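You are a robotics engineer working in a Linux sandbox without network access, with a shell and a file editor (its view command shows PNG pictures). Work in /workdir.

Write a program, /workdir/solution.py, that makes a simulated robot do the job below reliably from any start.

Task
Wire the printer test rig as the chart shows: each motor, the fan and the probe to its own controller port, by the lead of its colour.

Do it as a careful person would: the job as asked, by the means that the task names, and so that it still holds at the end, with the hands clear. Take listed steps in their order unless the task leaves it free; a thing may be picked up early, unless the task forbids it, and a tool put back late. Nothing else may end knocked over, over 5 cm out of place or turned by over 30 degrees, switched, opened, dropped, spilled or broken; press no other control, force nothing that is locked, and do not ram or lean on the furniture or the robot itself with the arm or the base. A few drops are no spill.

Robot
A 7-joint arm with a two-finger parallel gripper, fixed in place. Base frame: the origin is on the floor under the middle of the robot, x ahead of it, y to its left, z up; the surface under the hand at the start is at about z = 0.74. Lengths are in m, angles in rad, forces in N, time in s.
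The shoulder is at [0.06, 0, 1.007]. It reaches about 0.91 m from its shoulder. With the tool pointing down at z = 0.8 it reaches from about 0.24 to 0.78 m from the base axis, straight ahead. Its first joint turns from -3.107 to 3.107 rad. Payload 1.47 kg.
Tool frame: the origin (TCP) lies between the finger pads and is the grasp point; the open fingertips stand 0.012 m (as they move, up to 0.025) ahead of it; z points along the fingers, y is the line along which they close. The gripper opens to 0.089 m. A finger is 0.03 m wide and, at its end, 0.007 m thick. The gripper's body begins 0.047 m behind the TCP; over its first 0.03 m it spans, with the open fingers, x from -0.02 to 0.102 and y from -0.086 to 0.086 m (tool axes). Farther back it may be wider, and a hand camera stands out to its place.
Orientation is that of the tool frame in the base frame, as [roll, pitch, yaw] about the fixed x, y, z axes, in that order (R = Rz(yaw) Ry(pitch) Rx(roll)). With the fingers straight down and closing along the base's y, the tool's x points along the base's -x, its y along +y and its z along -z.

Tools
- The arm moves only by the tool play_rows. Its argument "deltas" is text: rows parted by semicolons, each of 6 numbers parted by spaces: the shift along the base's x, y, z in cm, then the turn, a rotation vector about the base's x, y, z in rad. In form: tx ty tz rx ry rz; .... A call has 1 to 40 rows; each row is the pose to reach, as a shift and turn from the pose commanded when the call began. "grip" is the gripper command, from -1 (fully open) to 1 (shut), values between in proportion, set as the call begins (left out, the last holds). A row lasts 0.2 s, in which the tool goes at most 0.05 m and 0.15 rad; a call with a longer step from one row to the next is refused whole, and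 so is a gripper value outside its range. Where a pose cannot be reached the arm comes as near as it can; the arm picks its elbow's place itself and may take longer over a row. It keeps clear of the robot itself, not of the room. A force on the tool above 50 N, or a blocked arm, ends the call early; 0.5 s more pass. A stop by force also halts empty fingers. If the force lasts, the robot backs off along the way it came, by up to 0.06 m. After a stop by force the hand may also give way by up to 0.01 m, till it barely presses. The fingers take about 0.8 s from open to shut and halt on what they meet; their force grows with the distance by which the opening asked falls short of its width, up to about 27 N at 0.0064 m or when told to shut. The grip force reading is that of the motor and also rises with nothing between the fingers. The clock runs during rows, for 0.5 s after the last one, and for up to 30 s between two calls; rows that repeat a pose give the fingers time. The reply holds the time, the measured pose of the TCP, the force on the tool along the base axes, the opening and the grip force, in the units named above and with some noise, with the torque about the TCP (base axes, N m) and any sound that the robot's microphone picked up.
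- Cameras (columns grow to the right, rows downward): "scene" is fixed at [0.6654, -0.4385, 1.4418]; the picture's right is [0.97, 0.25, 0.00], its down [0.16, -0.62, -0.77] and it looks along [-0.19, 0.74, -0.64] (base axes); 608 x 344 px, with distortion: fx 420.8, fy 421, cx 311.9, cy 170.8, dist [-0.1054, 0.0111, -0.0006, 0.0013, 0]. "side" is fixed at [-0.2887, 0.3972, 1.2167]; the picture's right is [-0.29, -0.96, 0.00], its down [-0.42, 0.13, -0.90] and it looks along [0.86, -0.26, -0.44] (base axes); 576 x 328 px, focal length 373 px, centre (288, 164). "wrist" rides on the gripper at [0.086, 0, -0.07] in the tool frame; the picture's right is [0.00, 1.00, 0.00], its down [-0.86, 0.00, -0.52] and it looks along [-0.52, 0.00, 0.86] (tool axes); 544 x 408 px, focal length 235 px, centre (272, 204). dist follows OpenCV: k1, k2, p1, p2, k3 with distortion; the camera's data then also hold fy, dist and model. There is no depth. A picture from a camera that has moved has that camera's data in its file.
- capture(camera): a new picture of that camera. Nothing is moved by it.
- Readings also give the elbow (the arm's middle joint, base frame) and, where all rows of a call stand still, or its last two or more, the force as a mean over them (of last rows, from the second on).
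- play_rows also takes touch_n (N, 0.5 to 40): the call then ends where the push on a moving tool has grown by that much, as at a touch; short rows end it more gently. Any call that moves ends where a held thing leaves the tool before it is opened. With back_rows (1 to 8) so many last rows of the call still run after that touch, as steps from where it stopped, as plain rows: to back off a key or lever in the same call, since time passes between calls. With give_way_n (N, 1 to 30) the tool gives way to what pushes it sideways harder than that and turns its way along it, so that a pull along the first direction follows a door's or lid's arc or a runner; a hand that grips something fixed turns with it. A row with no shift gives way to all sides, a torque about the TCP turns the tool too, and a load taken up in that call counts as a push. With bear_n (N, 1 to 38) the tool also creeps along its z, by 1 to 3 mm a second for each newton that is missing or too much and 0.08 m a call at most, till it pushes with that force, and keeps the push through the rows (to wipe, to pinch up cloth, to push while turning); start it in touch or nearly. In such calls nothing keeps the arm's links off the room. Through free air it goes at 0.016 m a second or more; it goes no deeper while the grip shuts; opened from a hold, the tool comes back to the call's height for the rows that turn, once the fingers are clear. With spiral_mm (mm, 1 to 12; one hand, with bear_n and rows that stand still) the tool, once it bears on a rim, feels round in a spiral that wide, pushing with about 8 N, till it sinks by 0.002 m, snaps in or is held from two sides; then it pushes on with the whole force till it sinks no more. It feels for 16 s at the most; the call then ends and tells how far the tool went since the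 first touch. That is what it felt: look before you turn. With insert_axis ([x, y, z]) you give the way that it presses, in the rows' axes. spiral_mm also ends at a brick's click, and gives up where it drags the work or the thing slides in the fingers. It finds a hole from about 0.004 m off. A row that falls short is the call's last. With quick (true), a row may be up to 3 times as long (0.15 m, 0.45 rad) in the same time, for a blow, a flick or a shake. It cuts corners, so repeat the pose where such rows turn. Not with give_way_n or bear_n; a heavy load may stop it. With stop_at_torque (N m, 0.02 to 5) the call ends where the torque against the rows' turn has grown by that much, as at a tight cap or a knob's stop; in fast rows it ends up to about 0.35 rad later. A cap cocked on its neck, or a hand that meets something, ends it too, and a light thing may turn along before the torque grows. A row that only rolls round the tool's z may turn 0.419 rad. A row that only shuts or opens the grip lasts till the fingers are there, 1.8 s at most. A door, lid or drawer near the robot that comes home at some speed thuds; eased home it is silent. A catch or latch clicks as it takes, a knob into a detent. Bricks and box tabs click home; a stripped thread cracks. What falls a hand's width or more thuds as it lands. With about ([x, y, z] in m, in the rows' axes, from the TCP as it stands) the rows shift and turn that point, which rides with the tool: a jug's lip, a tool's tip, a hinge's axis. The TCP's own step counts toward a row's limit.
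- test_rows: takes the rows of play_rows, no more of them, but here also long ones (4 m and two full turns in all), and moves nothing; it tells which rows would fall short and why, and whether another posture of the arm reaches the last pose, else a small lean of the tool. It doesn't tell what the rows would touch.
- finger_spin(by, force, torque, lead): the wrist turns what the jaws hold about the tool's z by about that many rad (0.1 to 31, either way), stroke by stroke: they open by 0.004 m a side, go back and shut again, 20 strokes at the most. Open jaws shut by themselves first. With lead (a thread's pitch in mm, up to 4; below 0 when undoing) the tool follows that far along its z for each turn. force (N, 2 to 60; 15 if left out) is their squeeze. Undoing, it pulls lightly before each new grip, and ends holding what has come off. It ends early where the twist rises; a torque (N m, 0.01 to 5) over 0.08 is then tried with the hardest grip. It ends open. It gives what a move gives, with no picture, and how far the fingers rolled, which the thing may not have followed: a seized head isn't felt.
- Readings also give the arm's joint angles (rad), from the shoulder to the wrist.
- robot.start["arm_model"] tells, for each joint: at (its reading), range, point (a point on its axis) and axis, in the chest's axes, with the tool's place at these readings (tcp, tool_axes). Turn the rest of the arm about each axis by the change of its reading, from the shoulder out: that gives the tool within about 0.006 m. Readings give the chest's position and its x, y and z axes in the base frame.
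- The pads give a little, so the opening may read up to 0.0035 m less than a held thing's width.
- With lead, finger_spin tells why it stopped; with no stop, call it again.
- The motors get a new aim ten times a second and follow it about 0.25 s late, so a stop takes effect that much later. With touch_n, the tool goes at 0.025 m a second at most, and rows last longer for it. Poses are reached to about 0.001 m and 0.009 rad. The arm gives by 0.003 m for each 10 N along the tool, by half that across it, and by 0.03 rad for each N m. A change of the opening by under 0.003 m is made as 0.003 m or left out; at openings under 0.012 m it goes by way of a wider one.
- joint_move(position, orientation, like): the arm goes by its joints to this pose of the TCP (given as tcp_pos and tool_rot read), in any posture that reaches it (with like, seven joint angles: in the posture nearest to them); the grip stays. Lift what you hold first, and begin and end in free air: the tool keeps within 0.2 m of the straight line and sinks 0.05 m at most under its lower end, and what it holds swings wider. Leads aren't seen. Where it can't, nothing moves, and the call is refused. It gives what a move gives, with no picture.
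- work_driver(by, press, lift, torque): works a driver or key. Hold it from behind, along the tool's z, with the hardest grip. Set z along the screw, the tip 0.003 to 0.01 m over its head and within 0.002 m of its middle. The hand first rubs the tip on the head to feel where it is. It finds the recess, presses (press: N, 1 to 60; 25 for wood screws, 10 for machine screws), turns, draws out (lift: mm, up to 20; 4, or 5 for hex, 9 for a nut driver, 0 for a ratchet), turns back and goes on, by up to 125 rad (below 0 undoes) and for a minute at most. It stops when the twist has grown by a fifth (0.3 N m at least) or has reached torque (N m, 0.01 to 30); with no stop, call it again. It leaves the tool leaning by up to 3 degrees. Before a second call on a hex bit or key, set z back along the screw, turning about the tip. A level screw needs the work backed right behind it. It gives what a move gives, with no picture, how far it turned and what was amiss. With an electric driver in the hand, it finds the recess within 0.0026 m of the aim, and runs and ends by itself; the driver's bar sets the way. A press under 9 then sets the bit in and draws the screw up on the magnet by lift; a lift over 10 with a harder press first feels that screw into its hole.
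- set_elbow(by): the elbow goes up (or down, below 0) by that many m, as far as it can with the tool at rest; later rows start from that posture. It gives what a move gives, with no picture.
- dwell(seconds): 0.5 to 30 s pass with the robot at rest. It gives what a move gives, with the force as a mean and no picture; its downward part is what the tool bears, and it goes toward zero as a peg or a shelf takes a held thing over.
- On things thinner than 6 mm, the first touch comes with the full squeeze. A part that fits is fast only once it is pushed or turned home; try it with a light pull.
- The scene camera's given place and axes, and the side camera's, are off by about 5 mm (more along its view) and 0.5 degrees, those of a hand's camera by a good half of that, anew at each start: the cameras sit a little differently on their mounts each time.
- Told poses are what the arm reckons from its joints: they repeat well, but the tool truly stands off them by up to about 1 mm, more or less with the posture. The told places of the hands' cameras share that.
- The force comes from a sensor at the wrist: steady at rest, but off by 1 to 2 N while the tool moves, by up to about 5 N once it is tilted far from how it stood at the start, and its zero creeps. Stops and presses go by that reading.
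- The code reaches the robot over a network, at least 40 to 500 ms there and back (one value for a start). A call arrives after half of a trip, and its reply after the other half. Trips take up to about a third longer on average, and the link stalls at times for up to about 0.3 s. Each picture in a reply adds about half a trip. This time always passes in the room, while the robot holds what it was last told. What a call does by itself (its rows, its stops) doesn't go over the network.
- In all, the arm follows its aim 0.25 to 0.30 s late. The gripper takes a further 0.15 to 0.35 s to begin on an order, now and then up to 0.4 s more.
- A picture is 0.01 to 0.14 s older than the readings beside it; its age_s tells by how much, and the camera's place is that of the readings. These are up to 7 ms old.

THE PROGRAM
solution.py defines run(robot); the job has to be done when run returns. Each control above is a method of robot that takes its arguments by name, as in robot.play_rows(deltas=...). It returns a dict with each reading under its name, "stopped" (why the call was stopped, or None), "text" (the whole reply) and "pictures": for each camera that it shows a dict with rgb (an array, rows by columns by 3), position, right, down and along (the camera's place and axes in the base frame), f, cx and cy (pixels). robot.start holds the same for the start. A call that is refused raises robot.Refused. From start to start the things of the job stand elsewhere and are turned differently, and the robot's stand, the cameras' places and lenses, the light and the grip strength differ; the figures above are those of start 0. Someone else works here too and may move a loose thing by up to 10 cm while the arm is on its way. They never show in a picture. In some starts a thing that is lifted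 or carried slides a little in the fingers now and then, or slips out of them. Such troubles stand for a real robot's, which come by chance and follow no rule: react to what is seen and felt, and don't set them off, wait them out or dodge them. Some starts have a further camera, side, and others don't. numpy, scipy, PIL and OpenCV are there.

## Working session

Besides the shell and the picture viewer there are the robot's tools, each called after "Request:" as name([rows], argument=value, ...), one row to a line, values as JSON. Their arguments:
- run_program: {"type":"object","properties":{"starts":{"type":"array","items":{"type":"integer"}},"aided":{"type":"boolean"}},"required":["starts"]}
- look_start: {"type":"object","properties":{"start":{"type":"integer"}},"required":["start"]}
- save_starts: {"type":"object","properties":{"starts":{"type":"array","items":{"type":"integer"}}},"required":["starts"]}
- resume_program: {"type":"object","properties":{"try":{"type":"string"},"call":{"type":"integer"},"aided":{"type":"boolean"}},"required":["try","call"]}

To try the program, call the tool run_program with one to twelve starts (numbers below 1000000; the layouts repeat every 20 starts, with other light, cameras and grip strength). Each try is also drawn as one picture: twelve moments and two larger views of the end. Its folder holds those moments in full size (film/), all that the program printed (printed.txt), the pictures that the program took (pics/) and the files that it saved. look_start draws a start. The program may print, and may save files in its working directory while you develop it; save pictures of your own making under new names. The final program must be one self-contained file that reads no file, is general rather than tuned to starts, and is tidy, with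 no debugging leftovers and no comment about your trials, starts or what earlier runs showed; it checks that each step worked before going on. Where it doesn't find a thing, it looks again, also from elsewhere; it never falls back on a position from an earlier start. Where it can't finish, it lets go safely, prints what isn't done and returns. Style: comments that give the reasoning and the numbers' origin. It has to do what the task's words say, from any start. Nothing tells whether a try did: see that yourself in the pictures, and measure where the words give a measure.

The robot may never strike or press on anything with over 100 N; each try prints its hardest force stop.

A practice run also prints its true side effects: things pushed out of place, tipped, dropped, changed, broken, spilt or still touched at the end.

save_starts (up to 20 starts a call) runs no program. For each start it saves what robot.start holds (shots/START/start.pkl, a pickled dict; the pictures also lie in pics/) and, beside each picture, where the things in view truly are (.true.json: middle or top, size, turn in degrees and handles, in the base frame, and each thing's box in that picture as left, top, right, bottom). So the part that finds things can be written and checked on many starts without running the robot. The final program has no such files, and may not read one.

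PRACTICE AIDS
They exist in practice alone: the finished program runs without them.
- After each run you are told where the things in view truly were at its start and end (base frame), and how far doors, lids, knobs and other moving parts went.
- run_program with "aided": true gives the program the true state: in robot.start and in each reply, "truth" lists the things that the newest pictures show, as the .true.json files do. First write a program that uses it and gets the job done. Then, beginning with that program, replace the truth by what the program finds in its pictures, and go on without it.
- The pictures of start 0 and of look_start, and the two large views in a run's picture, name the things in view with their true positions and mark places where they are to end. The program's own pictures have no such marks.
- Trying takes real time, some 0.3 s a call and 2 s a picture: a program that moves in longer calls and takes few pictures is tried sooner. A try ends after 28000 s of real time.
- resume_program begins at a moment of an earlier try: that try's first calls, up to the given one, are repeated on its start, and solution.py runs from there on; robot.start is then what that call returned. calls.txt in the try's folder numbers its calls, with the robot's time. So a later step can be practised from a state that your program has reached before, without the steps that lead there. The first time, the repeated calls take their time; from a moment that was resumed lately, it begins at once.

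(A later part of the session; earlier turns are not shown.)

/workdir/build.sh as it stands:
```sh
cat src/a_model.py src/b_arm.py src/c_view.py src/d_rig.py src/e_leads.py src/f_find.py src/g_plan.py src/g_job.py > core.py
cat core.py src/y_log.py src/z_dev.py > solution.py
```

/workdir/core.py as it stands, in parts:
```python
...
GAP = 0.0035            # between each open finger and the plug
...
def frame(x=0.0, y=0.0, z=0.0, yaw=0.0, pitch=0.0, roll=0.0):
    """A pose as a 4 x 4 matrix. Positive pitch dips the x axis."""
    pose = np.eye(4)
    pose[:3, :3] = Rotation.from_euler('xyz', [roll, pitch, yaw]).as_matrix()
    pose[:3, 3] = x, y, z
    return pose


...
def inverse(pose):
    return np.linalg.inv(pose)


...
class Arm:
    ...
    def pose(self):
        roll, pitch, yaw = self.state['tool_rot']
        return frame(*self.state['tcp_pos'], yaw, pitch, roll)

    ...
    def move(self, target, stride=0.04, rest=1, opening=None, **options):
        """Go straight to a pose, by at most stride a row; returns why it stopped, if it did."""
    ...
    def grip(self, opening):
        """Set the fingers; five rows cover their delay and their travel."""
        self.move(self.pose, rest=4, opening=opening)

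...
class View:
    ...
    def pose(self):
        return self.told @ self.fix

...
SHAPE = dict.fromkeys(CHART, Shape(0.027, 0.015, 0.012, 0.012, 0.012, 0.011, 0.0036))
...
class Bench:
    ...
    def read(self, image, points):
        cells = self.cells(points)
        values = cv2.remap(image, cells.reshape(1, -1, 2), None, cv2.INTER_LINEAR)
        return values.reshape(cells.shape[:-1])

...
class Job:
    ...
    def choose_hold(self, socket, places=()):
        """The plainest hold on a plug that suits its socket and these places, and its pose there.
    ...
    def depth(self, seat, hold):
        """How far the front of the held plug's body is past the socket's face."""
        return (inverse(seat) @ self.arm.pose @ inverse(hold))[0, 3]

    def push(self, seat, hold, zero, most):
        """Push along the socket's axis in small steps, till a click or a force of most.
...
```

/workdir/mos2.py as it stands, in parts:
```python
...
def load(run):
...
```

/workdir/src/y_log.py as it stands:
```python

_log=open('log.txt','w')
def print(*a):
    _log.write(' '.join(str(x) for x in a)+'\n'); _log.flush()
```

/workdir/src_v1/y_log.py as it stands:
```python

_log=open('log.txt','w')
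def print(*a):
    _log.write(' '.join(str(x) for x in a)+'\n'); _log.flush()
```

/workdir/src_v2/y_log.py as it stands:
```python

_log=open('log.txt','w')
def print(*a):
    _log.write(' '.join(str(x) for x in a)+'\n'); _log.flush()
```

```bash
cd /workdir && cp -r src src_v3 && ls runs/014_start82 && python3 -c "
import pickle,numpy as np
np.set_printoptions(precision=6,suppress=True)
r,f,m=pickle.load(open('runs/014_start82/cal.pkl','rb'));print(r.tolist());print(f.tolist());print(m.tolist())
" && ls shots | head -30 && python3 -c "
import json,glob
f=sorted(glob.glob('/workdir/shots/*/pics/*wrist*.true.json'))[0]
d=json.load(open(f)); print(json.dumps(d)[:1500])"
```

```text
cal.pkl
calls.txt
film
film.png
log.txt
notes.pkl
pics
printed.txt
solution.py
[[0.999999999913523, 1.315119814705905e-05, 0.0, 0.6199567353412733], [-1.315119814705905e-05, 0.999999999913523, -0.0, -0.29057065709052343], [-0.0, 0.0, 1.0, 0.7397678931469709], [0.0, 0.0, 0.0, 1.0]]
[[0.9999953343008788, -0.0029208030093316384, -0.0008945871975811002, -0.0014383668515473543], [0.002920319014079911, 0.9999955890549557, -0.0005418555970127108, 0.001017039701798458], [0.0008961659050645123, 0.0005392405888746795, 0.9999994530529793, 0.002970498445870243], [0.0, 0.0, 0.0, 1.0]]
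[[0.001249268990651711, -0.8563352127727116, -0.5164188636102512, 0.0867037516502574], [0.9999992004419499, 0.001171046935413805, 0.0004772468291751506, -0.0009987203144855156], [0.0001960674626138541, -0.5164190469130564, 0.8563359910356221, -0.06919849714772686], [0.0, 0.0, 0.0, 1.0]]
0
1
10
11
12
13
14
15
16
17
18
19
2
3
4
5
6
7
8
9
{"time_s": 0.0, "things": [{"name": "red lead", "centre": [0.369, 0.362, 0.743], "corners": [[0.421, 0.453, 0.746], [0.312, 0.307, 0.742], [0.336, 0.286, 0.742], [0.444, 0.411, 0.746]], "top_z": 0.746, "box": [259, 40, 362, 134]}, {"name": "red plug", "centre": [0.445, 0.466, 0.746], "size": [0.015, 0.012, 0.039], "yaw": -61.0, "tilt": 90, "foot_top_z": [0.74, 0.752], "box": [358, 118, 374, 146]}, {"name": "red plug", "centre": [0.468, 0.424, 0.746], "size": [0.015, 0.012, 0.039], "yaw": -61.0, "tilt": 90, "foot_top_z": [0.74, 0.752], "box": [332, 132, 347, 159]}, {"name": "green lead", "centre": [0.184, 0.345, 0.743], "corners": [[0.102, 0.343, 0.742], [0.111, 0.311, 0.742], [0.282, 0.343, 0.746], [0.271, 0.39, 0.746]], "top_z": 0.746, "box": [297, 0, 338, 13]}, {"name": "green plug", "centre": [0.298, 0.396, 0.746], "size": [0.015, 0.012, 0.039], "yaw": -77.0, "tilt": 90, "foot_top_z": [0.74, 0.752], "box": [331, 1, 345, 46]}, {"name": "green plug", "centre": [0.309, 0.349, 0.746], "size": [0.015, 0.012, 0.039], "yaw": -77.0, "tilt": 90, "foot_top_z": [0.74, 0.752], "box": [297, 12, 311, 55]}, {"name": "blue lead", "centre": [0.534, 0.111, 0.744], "corners": [[0.458, 0.093, 0.742], [0.476, 0.055, 0.742], [0.624, 0.139, 0.747], [0.604, 0.186, 0.746]], "top_z": 0.747, "box": [133, 140, 215, 221]}, {"name": "blue plug", "centre": [0.627, 0.201, 0.746], "size": [0.015, 0.012, 0.039], "yaw": -56.0, "tilt": 90, "foot_top_z": [0.74, 0.752], "box":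 [214, 211, 232, 229]}, {"name": "
```

```bash
cd /workdir && cat > src/z_exp.py <<'EOF'

np.set_printoptions(precision=4,suppress=True,linewidth=200)
RIG=np.array([[0.999999999913523, 1.315119814705905e-05, 0.0, 0.6199567353412733], [-1.315119814705905e-05, 0.999999999913523, -0.0, -0.29057065709052343], [-0.0, 0.0, 1.0, 0.7397678931469709], [0.0, 0.0, 0.0, 1.0]])
def run(robot):
    j=Job(robot); j.rig=RIG; arm=j.arm
    socket=('red','port'); shape=SHAPE['red']
    hold,seat=j.choose_hold(socket)
    def show(w):
        r=robot.capture(camera='wrist')
        t=[(x['centre'],x['yaw'],x['tilt'],x['foot_top_z']) for x in r.get('truth',[]) if x['name']=='red plug']
        print(w,'depth %.1f'%(1000*j.depth(seat,hold)),(inverse(seat)@arm.pose@inverse(hold))[:3,3],arm.force,arm.opening,arm.clicks,t)
    print('seat',seat[:3,3],arm.state['tool_rot'])
    show('start')
    zero=np.zeros(3)
    j.push(seat,hold,zero,38); show('pushed')
    arm.grip(shape.width+2*GAP); show('open')
    behind = frame(0.005 - shape.length) @ hold
    start = seat @ frame(-shape.nose-0.002) @ behind
    arm.move(start,stride=0.01); show('back')
    arm.grip(0.008); show('closed')
    zero=arm.force
    arm.move(seat @ behind, touch_n=3); show('touch'); print(1000*j.depth(seat,behind))
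    j.push(seat,behind,zero,43); show('pressed')
EOF
sh build.sh; cp solution.py solution_dev.py; cat core.py src/y_log.py src/z_exp.py > solution.py
```

```text
(no output)
```

Request:
resume_program(try="014_start82", call=553, aided=true)

```text
start 82: the program crashed; ended at 965 s after 0 calls; force stops 0; side effects: rig red lead b is still touched; picture: runs/015_start82/film.png
truly, at the start (base frame, m): red lead middle [0.339, -0.13, 0.743]; red plug middle [0.463, -0.116, 0.746], turned -95.0 degrees; red plug middle [0.459, -0.164, 0.746], turned -95.0 degrees; green lead middle [0.284, -0.098, 0.744]; green plug middle [0.388, -0.029, 0.746], turned -68.0 degrees; green plug middle [0.407, -0.073, 0.746], turned -67.0 degrees; blue lead middle [0.379, -0.404, 0.743]; blue plug middle [0.48, -0.338, 0.746], turned -61.0 degrees; blue plug middle [0.504, -0.38, 0.746], turned -61.0 degrees; yellow lead middle [0.5, -0.161, 0.743]; yellow plug middle [0.594, -0.084, 0.746], turned -97.0 degrees; yellow plug middle [0.587, -0.131, 0.746], turned -97.0 degrees; black lead middle [0.484, -0.654, 0.743]; black plug middle [0.572, -0.567, 0.746], turned -56.0 degrees; black plug middle [0.598, -0.607, 0.746], turned -56.0 degrees; white lead middle [0.338, -0.483, 0.743]
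truly, at the end (base frame, m): red lead middle [0.464, -0.184, 0.76]; red plug middle [0.544, -0.088, 0.747], turned -69.0 degrees; red plug middle [0.604, -0.205, 0.772], turned -90.0 degrees; green lead middle [0.448, -0.14, 0.755]; green plug middle [0.378, -0.021, 0.747], turned 37.0 degrees; green plug middle [0.521, -0.031, 0.747], turned -38.0 degrees; blue lead middle [0.495, -0.193, 0.753]; blue plug middle [0.613, -0.13, 0.766], turned -90.0 degrees; blue plug middle [0.613, -0.273, 0.766], turned -90.0 degrees; yellow lead middle [0.502, -0.403, 0.759]; yellow plug middle [0.613, -0.307, 0.766], turned -90.0 degrees; yellow plug middle [0.613, -0.449, 0.766], turned -92.0 degrees; black lead middle [0.484, -0.654, 0.743]; black plug middle [0.572, -0.567, 0.746], turned -56.0 degrees; black plug middle [0.598, -0.607, 0.746], turned -56.0 degrees; white lead middle [0.503, -0.486, 0.755]
Traceback (most recent call last):
  File "solution.py", line 1416, in run
    j=Job(robot); j.rig=RIG; arm=j.arm
  File "solution.py", line 994, in __init__
    self.mount = inverse(self.arm.pose) @ View(robot.start['pictures']['wrist']).told
                                               ~~~~~~~~~~~~~~~~~~~~~~~^^^^^^^^^
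KeyError: 'wrist'
```

```bash
cd /workdir && python3 - <<'EOF'
s=open('src/z_exp.py').read()
s=s.replace("    j=Job(robot); j.rig=RIG; arm=j.arm\n","    robot.start['pictures']=robot.capture(camera='wrist')['pictures']\n    j=Job(robot); j.rig=RIG; arm=j.arm\n")
open('src/z_exp.py','w').write(s)
EOF
cat core.py src/y_log.py src/z_exp.py > solution.py
```

```text
(no output)
```

Request:
resume_program(try="014_start82", call=553, aided=true)

```text
start 82: the program ran to its end; ended at 990 s after 26 calls; force stops 0; side effects: none; picture: runs/016_start82/film.png
truly, at the start (base frame, m): red lead middle [0.339, -0.13, 0.743]; red plug middle [0.463, -0.116, 0.746], turned -95.0 degrees; red plug middle [0.459, -0.164, 0.746], turned -95.0 degrees; green lead middle [0.284, -0.098, 0.744]; green plug middle [0.388, -0.029, 0.746], turned -68.0 degrees; green plug middle [0.407, -0.073, 0.746], turned -67.0 degrees; blue lead middle [0.379, -0.404, 0.743]; blue plug middle [0.48, -0.338, 0.746], turned -61.0 degrees; blue plug middle [0.504, -0.38, 0.746], turned -61.0 degrees; yellow lead middle [0.5, -0.161, 0.743]; yellow plug middle [0.594, -0.084, 0.746], turned -97.0 degrees; yellow plug middle [0.587, -0.131, 0.746], turned -97.0 degrees; black lead middle [0.484, -0.654, 0.743]; black plug middle [0.572, -0.567, 0.746], turned -56.0 degrees; black plug middle [0.598, -0.607, 0.746], turned -56.0 degrees; white lead middle [0.338, -0.483, 0.743]
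truly, at the end (base frame, m): red lead middle [0.444, -0.175, 0.747]; red plug middle [0.544, -0.088, 0.747], turned -68.0 degrees; red plug middle [0.578, -0.201, 0.746], turned -85.0 degrees; green lead middle [0.448, -0.139, 0.755]; green plug middle [0.378, -0.021, 0.747], turned 32.0 degrees; green plug middle [0.521, -0.031, 0.747], turned -45.0 degrees; blue lead middle [0.495, -0.193, 0.752]; blue plug middle [0.613, -0.13, 0.766], turned -90.0 degrees; blue plug middle [0.613, -0.273, 0.766], turned -90.0 degrees; yellow lead middle [0.502, -0.403, 0.759]; yellow plug middle [0.613, -0.307, 0.766], turned -90.0 degrees; yellow plug middle [0.613, -0.449, 0.766], turned -92.0 degrees; black lead middle [0.484, -0.654, 0.743]; black plug middle [0.572, -0.567, 0.746], turned -56.0 degrees; black plug middle [0.598, -0.607, 0.746], turned -56.0 degrees; white lead middle [0.503, -0.486, 0.755]
```

```bash
cd /workdir && cat runs/016_start82/log.txt; ls runs/016_start82/pics; python3 - <<'EOF'
import cv2,glob,numpy as np
fs=sorted(glob.glob('runs/016_start82/pics/*wrist.png'))
ims=[cv2.resize(cv2.imread(f)[100:330,150:400],None,fx=2,fy=2,interpolation=cv2.INTER_CUBIC) for f in fs][1:7]
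cv2.imwrite('v/a.png',np.vstack([np.hstack(ims[:3]),np.hstack(ims[3:6])]))
EOF
```

```text
seat [ 0.62   -0.2056  0.7658] [3.114, 0.002, -3.136]
start depth -6.1 [-0.0061  0.0007  0.0025] [-5.6  0.8 -0.5] 0.0148 0 [([0.544, -0.088, 0.747], -69.0, 80, [0.738, 0.756]), ([0.604, -0.205, 0.772], -90.0, 68, [0.759, 0.786])]
  push False -6.1:-6,1,-0 -6.1:-14,1,3 -6.1:-19,0,4 -5.9:-28,2,7 -5.7:-31,2,7 -5.5:-33,1,5 1.4:-20,2,-2 1.6:-28,1,2 2.2:-31,2,2 4.5:-32,1,3 
pushed depth 4.7 [0.0047 0.0007 0.0027] [-1.2 -1.8 -4.6] 0.0152 0 [([0.544, -0.088, 0.747], -69.0, 80, [0.738, 0.756]), ([0.605, -0.205, 0.773], -89.0, 66, [0.76, 0.786])]
open depth 4.6 [0.0046 0.0008 0.0026] [-0.1  0.1  0.4] 0.022 0 [([0.544, -0.088, 0.747], -68.0, 81, [0.738, 0.756]), ([0.578, -0.201, 0.746], -85.0, 90, [0.74, 0.752])]
back depth -35.1 [-0.0351  0.0019  0.0018] [0.  0.1 0.3] 0.022 0 [([0.544, -0.088, 0.747], -68.0, 81, [0.738, 0.756]), ([0.578, -0.201, 0.746], -85.0, 90, [0.74, 0.752])]
closed depth -35.2 [-0.0352  0.0019  0.0015] [ 0.2 -0.1  0.4] 0.008 0 [([0.544, -0.088, 0.747], -68.0, 81, [0.738, 0.756]), ([0.578, -0.201, 0.746], -85.0, 90, [0.74, 0.752])]
touch depth -22.2 [-0.0222 -0.0006  0.0002] [ 0.  -0.1  0.2] 0.008 0 [([0.544, -0.088, 0.747], -68.0, 81, [0.738, 0.756]), ([0.578, -0.201, 0.746], -85.0, 90, [0.74, 0.752])]
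-0.1579502134062133
  push False -0.2:-0,-0,-0 3.0:-0,0,-0 
pressed depth -19.0 [-0.019  -0.0005  0.0004] [-0.1  0.1  0.3] 0.008 0 [([0.544, -0.088, 0.747], -68.0, 81, [0.738, 0.756]), ([0.578, -0.201, 0.746], -85.0, 90, [0.74, 0.752])]
609_wrist.json
609_wrist.png
610_wrist.json
610_wrist.png
624_wrist.json
624_wrist.png
626_wrist.json
626_wrist.png
628_wrist.json
628_wrist.png
630_wrist.json
630_wrist.png
632_wrist.json
632_wrist.png
634_wrist.json
634_wrist.png
```

View /workdir/v/a.png

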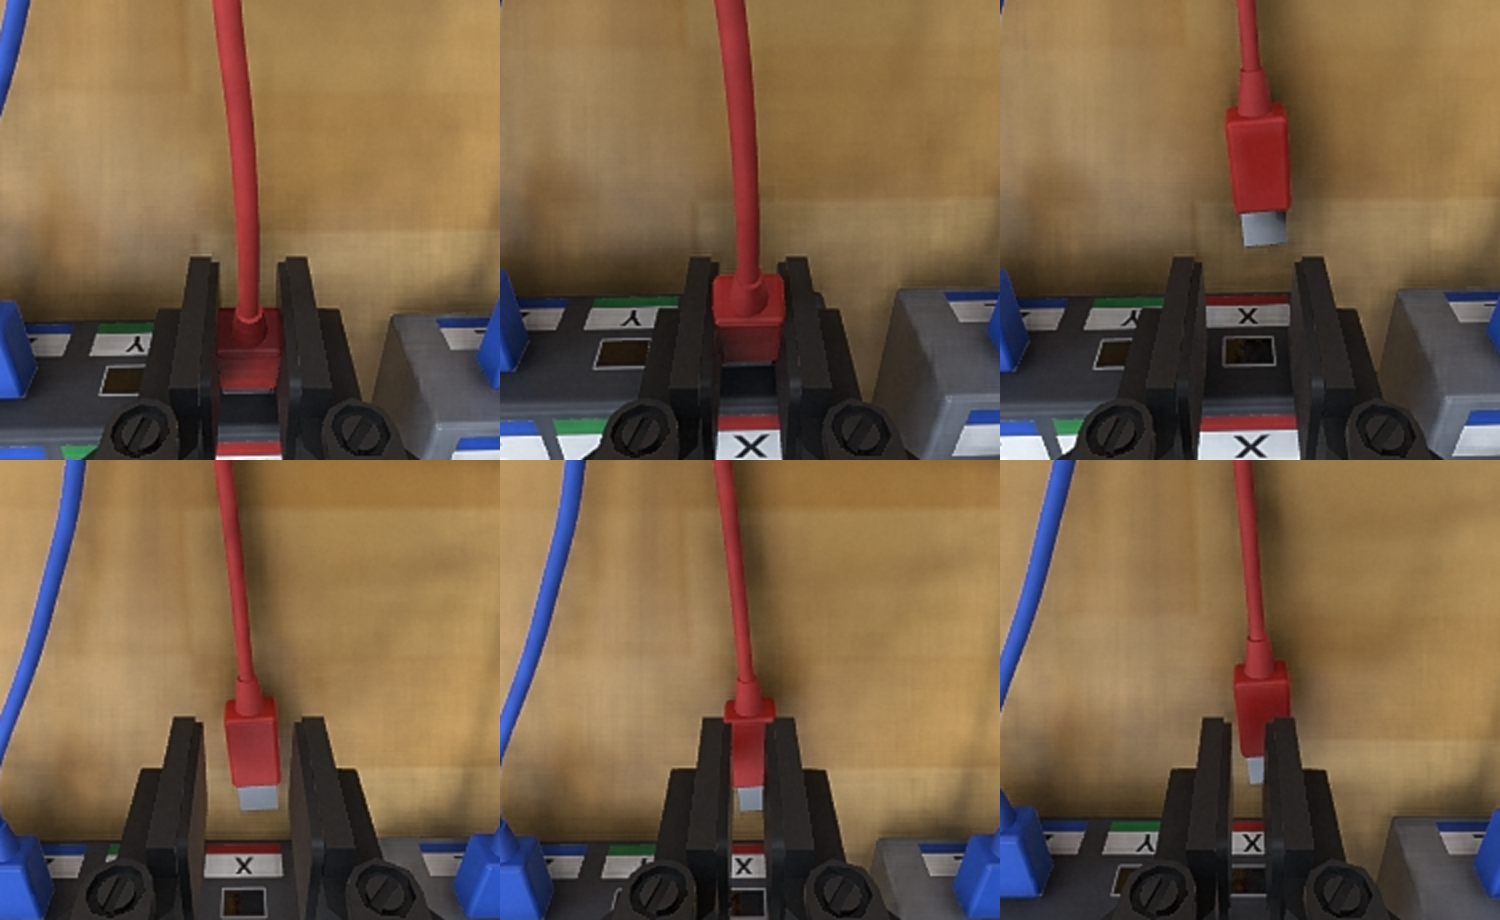

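```bash
cd /workdir && python3 - <<'EOF'
import glob,re
rows=[]
for f in sorted(glob.glob('runs/01[1-4]_*/log.txt')):
    L=[l.strip() for l in open(f)]
    col=None
    for i,l in enumerate(L):
        if l.startswith('LAY'): col=l.split()[1]
        if l.startswith('grip'): g=l
        if l.startswith('touch'):
            w=l.split(); a,b=float(w[1]),float(w[3]); ck=w[4]; why=' '.join(w[5:8])
            nxt=L[i+1] if i+1<len(L) else ''
            rows.append((f[5:16],col,a,b,ck,why,nxt[:10],g))
print(len(rows))
from collections import Counter
print(Counter((r[1] in('black','white'),r[4],r[5],r[6] if r[4]=='False' else '') for r in rows))
for r in rows:
    if r[4]=='False' and (not r[5].startswith('it sank') or not r[6].startswith('push True')): print(r)
EOF
cat > src/z_exp.py <<'EOF'

np.set_printoptions(precision=4,suppress=True,linewidth=200)
RIG=np.array([[0.999999999913523, 1.315119814705905e-05, 0.0, 0.6199567353412733], [-1.315119814705905e-05, 0.999999999913523, -0.0, -0.29057065709052343], [-0.0, 0.0, 1.0, 0.7397678931469709], [0.0, 0.0, 0.0, 1.0]])
def run(robot):
    robot.start['pictures']=robot.capture(camera='wrist')['pictures']
    j=Job(robot); j.rig=RIG; arm=j.arm
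    socket=('red','port'); shape=SHAPE['red']
    hold,seat=j.choose_hold(socket)
    def show(w):
        r=robot.capture(camera='wrist')
        t=[(x['centre'],x['yaw'],x['tilt'],x['foot_top_z']) for x in r.get('truth',[]) if x['name']=='red plug']
        print(w,(inverse(seat)@arm.pose@inverse(hold))[:3,3],arm.force,arm.state['ft_torque'],arm.opening,arm.clicks,t[-1:])
    print('seat',seat[:3,3],arm.state['tool_rot'])
    show('start')
    arm.move(seat @ frame(-shape.nose + 0.005) @ hold, touch_n=3); show('touch')
    arm.move(arm.pose, rest=2, bear_n=12, spiral_mm=4, insert_axis=[float(value) for value in seat[:3, 0]]); show('spiral'); print(arm.state['text'])
EOF
cat core.py src/y_log.py src/z_exp.py > solution.py; sed -n 535,553p runs/014_start82/calls.txt
```

```text
535 924.5 s play_rows
536 924.6 s capture
537 925.0 s test_rows
538 926.6 s play_rows
539 926.8 s capture
540 927.0 s test_rows
541 928.1 s play_rows
542 929.4 s play_rows
543 931.2 s play_rows
544 933.5 s play_rows
545 935.0 s play_rows
546 937.4 s play_rows
547 941.4 s play_rows
548 943.2 s play_rows
549 944.3 s play_rows
550 945.4 s play_rows
551 946.4 s play_rows
552 947.8 s play_rows
553 965.0 s play_rowsTraceback (most recent call last):
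  File "<stdin>", line 10, in <module>
IndexError: list index out of range
```

Request:
resume_program(try="014_start82", call=551, aided=true)

```text
start 82: the program ran to its end; ended at 966 s after 6 calls; force stops 0; side effects: rig red lead b is still touched; picture: runs/017_start82/film.png
truly, at the start (base frame, m): red lead middle [0.339, -0.13, 0.743]; red plug middle [0.463, -0.116, 0.746], turned -95.0 degrees; red plug middle [0.459, -0.164, 0.746], turned -95.0 degrees; green lead middle [0.284, -0.098, 0.744]; green plug middle [0.388, -0.029, 0.746], turned -68.0 degrees; green plug middle [0.407, -0.073, 0.746], turned -67.0 degrees; blue lead middle [0.379, -0.404, 0.743]; blue plug middle [0.48, -0.338, 0.746], turned -61.0 degrees; blue plug middle [0.504, -0.38, 0.746], turned -61.0 degrees; yellow lead middle [0.5, -0.161, 0.743]; yellow plug middle [0.594, -0.084, 0.746], turned -97.0 degrees; yellow plug middle [0.587, -0.131, 0.746], turned -97.0 degrees; black lead middle [0.484, -0.654, 0.743]; black plug middle [0.572, -0.567, 0.746], turned -56.0 degrees; black plug middle [0.598, -0.607, 0.746], turned -56.0 degrees; white lead middle [0.338, -0.483, 0.743]
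truly, at the end (base frame, m): red lead middle [0.465, -0.184, 0.761]; red plug middle [0.545, -0.088, 0.747], turned -69.0 degrees; red plug middle [0.604, -0.205, 0.773], turned -90.0 degrees; green lead middle [0.449, -0.14, 0.755]; green plug middle [0.378, -0.021, 0.747], turned 37.0 degrees; green plug middle [0.521, -0.03, 0.747], turned -38.0 degrees; blue lead middle [0.495, -0.193, 0.753]; blue plug middle [0.613, -0.13, 0.766], turned -90.0 degrees; blue plug middle [0.613, -0.273, 0.766], turned -90.0 degrees; yellow lead middle [0.502, -0.403, 0.759]; yellow plug middle [0.613, -0.307, 0.766], turned -90.0 degrees; yellow plug middle [0.613, -0.449, 0.766], turned -92.0 degrees; black lead middle [0.484, -0.654, 0.743]; black plug middle [0.572, -0.567, 0.746], turned -56.0 degrees; black plug middle [0.598, -0.607, 0.746], turned -56.0 degrees; white lead middle [0.503, -0.486, 0.755]
```

```bash
cd /workdir && cat runs/017_start82/log.txt | cut -c1-700; python3 - <<'EOF'
import glob,re
rows=[]
for f in sorted(glob.glob('runs/01[2-4]_*/log.txt')):
    L=[l.strip() for l in open(f)]
    col=None
    for i,l in enumerate(L):
        if l.startswith('LAY'): col=l.split()[1]
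        if l.startswith('grip'): g=l
        if l.startswith('touch'):
            w=l.split()
            if len(w)<5: continue
            a,b=float(w[1]),float(w[3]); ck=w[4]; why=' '.join(w[5:8])
            nxt=L[i+1] if i+1<len(L) else ''
            rows.append((f[5:16],col,a,b,ck,why,nxt[:10],g))
print(len(rows))
from collections import Counter
for k,v in Counter((r[1] in('black','white'),r[4],r[5],r[6] if r[4]=='False' else '') for r in rows).items(): print(k,v)
for r in rows:
    if r[4]=='False' and (not r[5].startswith('it sank') or not r[6].startswith('push True')): print(r)
EOF
```

```text
seat [ 0.62   -0.2056  0.7658] [3.138, -0.004, -3.14]
start [-0.0187 -0.0003 -0.0005] [-0.3 -0.2  0.4] [0.01, -0.03, 0.01] 0.0148 0 [([0.592, -0.206, 0.77], -90.0, 67, [0.757, 0.783])]
touch [-0.0085  0.0005 -0.0007] [-0.7 -0.3  0.6] [0.02, -0.03, 0.0] 0.0148 0 [([0.602, -0.205, 0.77], -90.0, 68, [0.757, 0.783])]
spiral [-0.0063  0.001   0.0026] [-13.1  -0.1   2.1] [-0.06, 0.22, 0.07] 0.0148 0 [([0.604, -0.205, 0.773], -90.0, 67, [0.76, 0.786])]
time: 965.7
tcp_pos: [0.594, -0.205, 0.7887]
tool_rot: [3.126, -0.016, -3.136]
wrist_force: [-13.1, -0.1, 2.1]
mean force: [-8.36, 0.03, 0.52]
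ft_torque: [-0.06, 0.22, 0.07]
gripper_width: 0.0148
gripper_force: 27.5
joint angles: [-1.215, 0.965, 1.087, 1.712, -0.941, 1.108, -2.964]
elbow: [0.1929, -0.223, 1.1539]
joints allow a turn about the tool's z of: [6.283, -0.175]
the tool went since the first touch: [0.0023, 0.0, 0.0034]
chest position: [-0.0005, 0.0001, 1.007]
chest axes: [[1.0, 0.0, 0.0003], [0.0, 1.0, 0.0], [-0.0003, 0.0, 1.0]]
255
(False, 'it', 'sank and bears', '') 84
(True, 'it', 'sank and bears', '') 37
(True, 'False', 'it sank and', 'push True ') 16
(True, 'True', 'it sank and', '') 16
(False, 'False', 'it sank and', 'push True ') 45
(True, 'False', '', 'push True ') 11
(False, 'True', 'it sank and', '') 15
(False, 'False', '', 'push True ') 28
(True, 'False', 'it sank and', 'push False') 1
(False, 'False', '', 'push False') 1
(False, 'False', 'it sank and', 'push False') 1
('014_start45', 'black', -8.5, -4.6, 'False', '', 'push True ', 'grip 0 0 False 0.0005 0.0121')
('014_start51', 'red', -9.7, -4.3, 'False', '', 'push True ', 'grip 0 0 False -0.0002 0.0151')
('014_start51', 'white', -10.7, -4.9, 'False', '', 'push True ', 'grip 0 0 False 0.0002 0.012')
('014_start51', 'black', -8.1, -4.4, 'False', '', 'push True ', 'grip 0 0 True 0.003 0.012')
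('014_start51', 'black', -9.9, -5.0, 'False', '', 'push True ', 'grip 0 0 True 0.0032 0.012')
('014_start51', 'green', -11.2, -5.1, 'False', '', 'push True ', 'grip 0 0 False -0.0002 0.0151')
('014_start51', 'yellow', -12.3, -6.4, 'False', '', 'push True ', 'grip 0 0 False 0.0006 0.0151')
('014_start52', 'green', -9.8, -3.2, 'False', '', 'push True ', 'grip 0 0 False -0.0 0.0148')
('014_start52', 'black', -7.2, -3.5, 'False', '', 'push True ', 'grip 0 0 False 0.0004 0.012')
('014_start53', 'red', -7.8, -1.7, 'False', '', 'push True ', 'grip 0 0 False 0.0003 0.0148')
('014_start53', 'black', -7.7, -4.4, 'False', 'it sank and', 'push False', 'grip 0 0 False -0.0002 0.0122')
('014_start53', 'blue', -12.0, -4.8, 'False', '', 'push True ', 'grip 0 0 False -0.0004 0.0148')
('014_start53', 'yellow', -12.4, -5.8, 'False', '', 'push True ', 'grip 0 0 False -0.0003 0.0148')
('014_start54', 'red', -11.4, -4.5, 'False', '', 'push True ', 'grip 0 0 False 0.0001 0.0148')
('014_start54', 'red', -10.1, -5.3, 'False', '', 'push True ', 'grip 0 0 False 0.0003 0.0148')
('014_start54', 'blue', -12.2, -5.4, 'False', '', 'push True ', 'grip 0 0 False -0.0 0.0151')
('014_start54', 'green', -10.3, -3.4, 'False', '', 'push True ', 'grip 0 0 False -0.0002 0.0151')
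('014_start54', 'yellow', -10.5, -5.4, 'False', '', 'push True ', 'grip 0 0 True 0.0022 0.0148')
('014_start55', 'white', -10.3, -4.7, 'False', '', 'push True ', 'grip 0 0 False 0.0006 0.012')
('014_start55', 'green', -8.7, -3.0, 'False', '', 'push True ', 'grip 0 0 False 0.0003 0.0152')
('014_start55', 'green', -12.2, -4.6, 'False', '', 'push True ', 'grip 0 0 False -0.0003 0.0148')
('014_start55', 'blue', -10.0, -3.9, 'False', '', 'push True ', 'grip 0 0 False -0.0007 0.0148')
('014_start56', 'red', -12.4, -3.1, 'False', '', 'push True ', 'grip 0 0 False -0.0 0.0147')
('014_start56', 'green', -11.4, -4.9, 'False', '', 'push True ', 'grip 0 0 True 0.0031 0.0147')
('014_start56', 'blue', -8.5, -4.1, 'False', '', 'push True ', 'grip 0 0 False -0.0002 0.0152')
('014_start57', 'green', -10.2, -4.6, 'False', '', 'push True ', 'grip 0 0 False -0.0001 0.0153')
('014_start57', 'black', -6.5, -3.2, 'False', '', 'push True ', 'grip 0 0 True 0.0034 0.0119')
('014_start57', 'blue', -10.4, -3.7, 'False', '', 'push True ', 'grip 0 0 True 0.0001 0.015')
('014_start57', 'yellow', -8.6, -4.9, 'False', '', 'push True ', 'grip 0 0 True 0.0007 0.015')
('014_start58', 'green', -9.8, -1.5, 'False', '', 'push True ', 'grip 0 0 False 0.0005 0.0148')
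('014_start58', 'black', -7.8, -2.2, 'False', '', 'push True ', 'grip 0 0 False 0.0003 0.012')
('014_start58', 'black', -10.3, -5.6, 'False', '', 'push True ', 'grip 0 0 False 0.0005 0.012')
('014_start58', 'red', -11.0, -6.2, 'False', '', 'push True ', 'grip 0 0 False 0.0005 0.0153')
('014_start59', 'white', -10.7, -5.0, 'False', '', 'push True ', 'grip 0 0 False 0.0005 0.0118')
('014_start59', 'black', -7.7, -3.3, 'False', '', 'push True ', 'grip 0 0 False 0.0004 0.0118')
('014_start59', 'red', -11.0, -4.6, 'False', '', 'push True ', 'grip 0 0 False 0.0001 0.0152')
('014_start59', 'red', -11.1, -4.6, 'False', '', 'push True ', 'grip 0 0 False -0.0005 0.0148')
('014_start59', 'yellow', -12.1, -7.2, 'False', '', 'push True ', 'grip 0 0 False -0.0001 0.0148')
('014_start59', 'blue', -7.9, -3.0, 'False', '', 'push True ', 'grip 0 0 False 0.0005 0.0152')
('014_start82', 'red', -8.4, -5.9, 'False', '', 'push False', 'grip 0 0 False 0.0002 0.0148')
('014_start82', 'red', -8.6, -5.5, 'False', 'it sank and', 'push False', 'grip 0 0 True 0.0032 0.0152')
('014_start82', 'red', -9.8, -3.4, 'False', '', 'push True ', 'grip 0 0 True 0.0055 0.0148')
```

```bash
cd /workdir && grep -h -A2 "behind" runs/01[0-4]_*/log.txt | cut -c1-220 | head -40; tail -2 runs/014_start55/calls.txt
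```

```text
  behind 0.008 -5.3
  push True -5.3:0,-0,0 -5.5:-4,1,0 -5.2:-10,2,2 -5.2:-16,3,3 -5.3:-21,5,4 -5.2:-25,6,5 -5.2:-28,4,4 -1.2:-27,4,5 /
  plugs [(array([-0.087, -0.173]), 5, False)]
--
  behind 0.008 0.3
  push False 0.3:0,-0,-0 3.3:0,-0,-0 
  push False 3.3:0,-0,-0 
--
  behind 0.008 0.1
  push False 0.1:0,-0,-0 3.4:-0,-0,0 
  push False 3.4:-0,-0,0 
604 1081.6 s play_rows
605 1081.7 s capture
```

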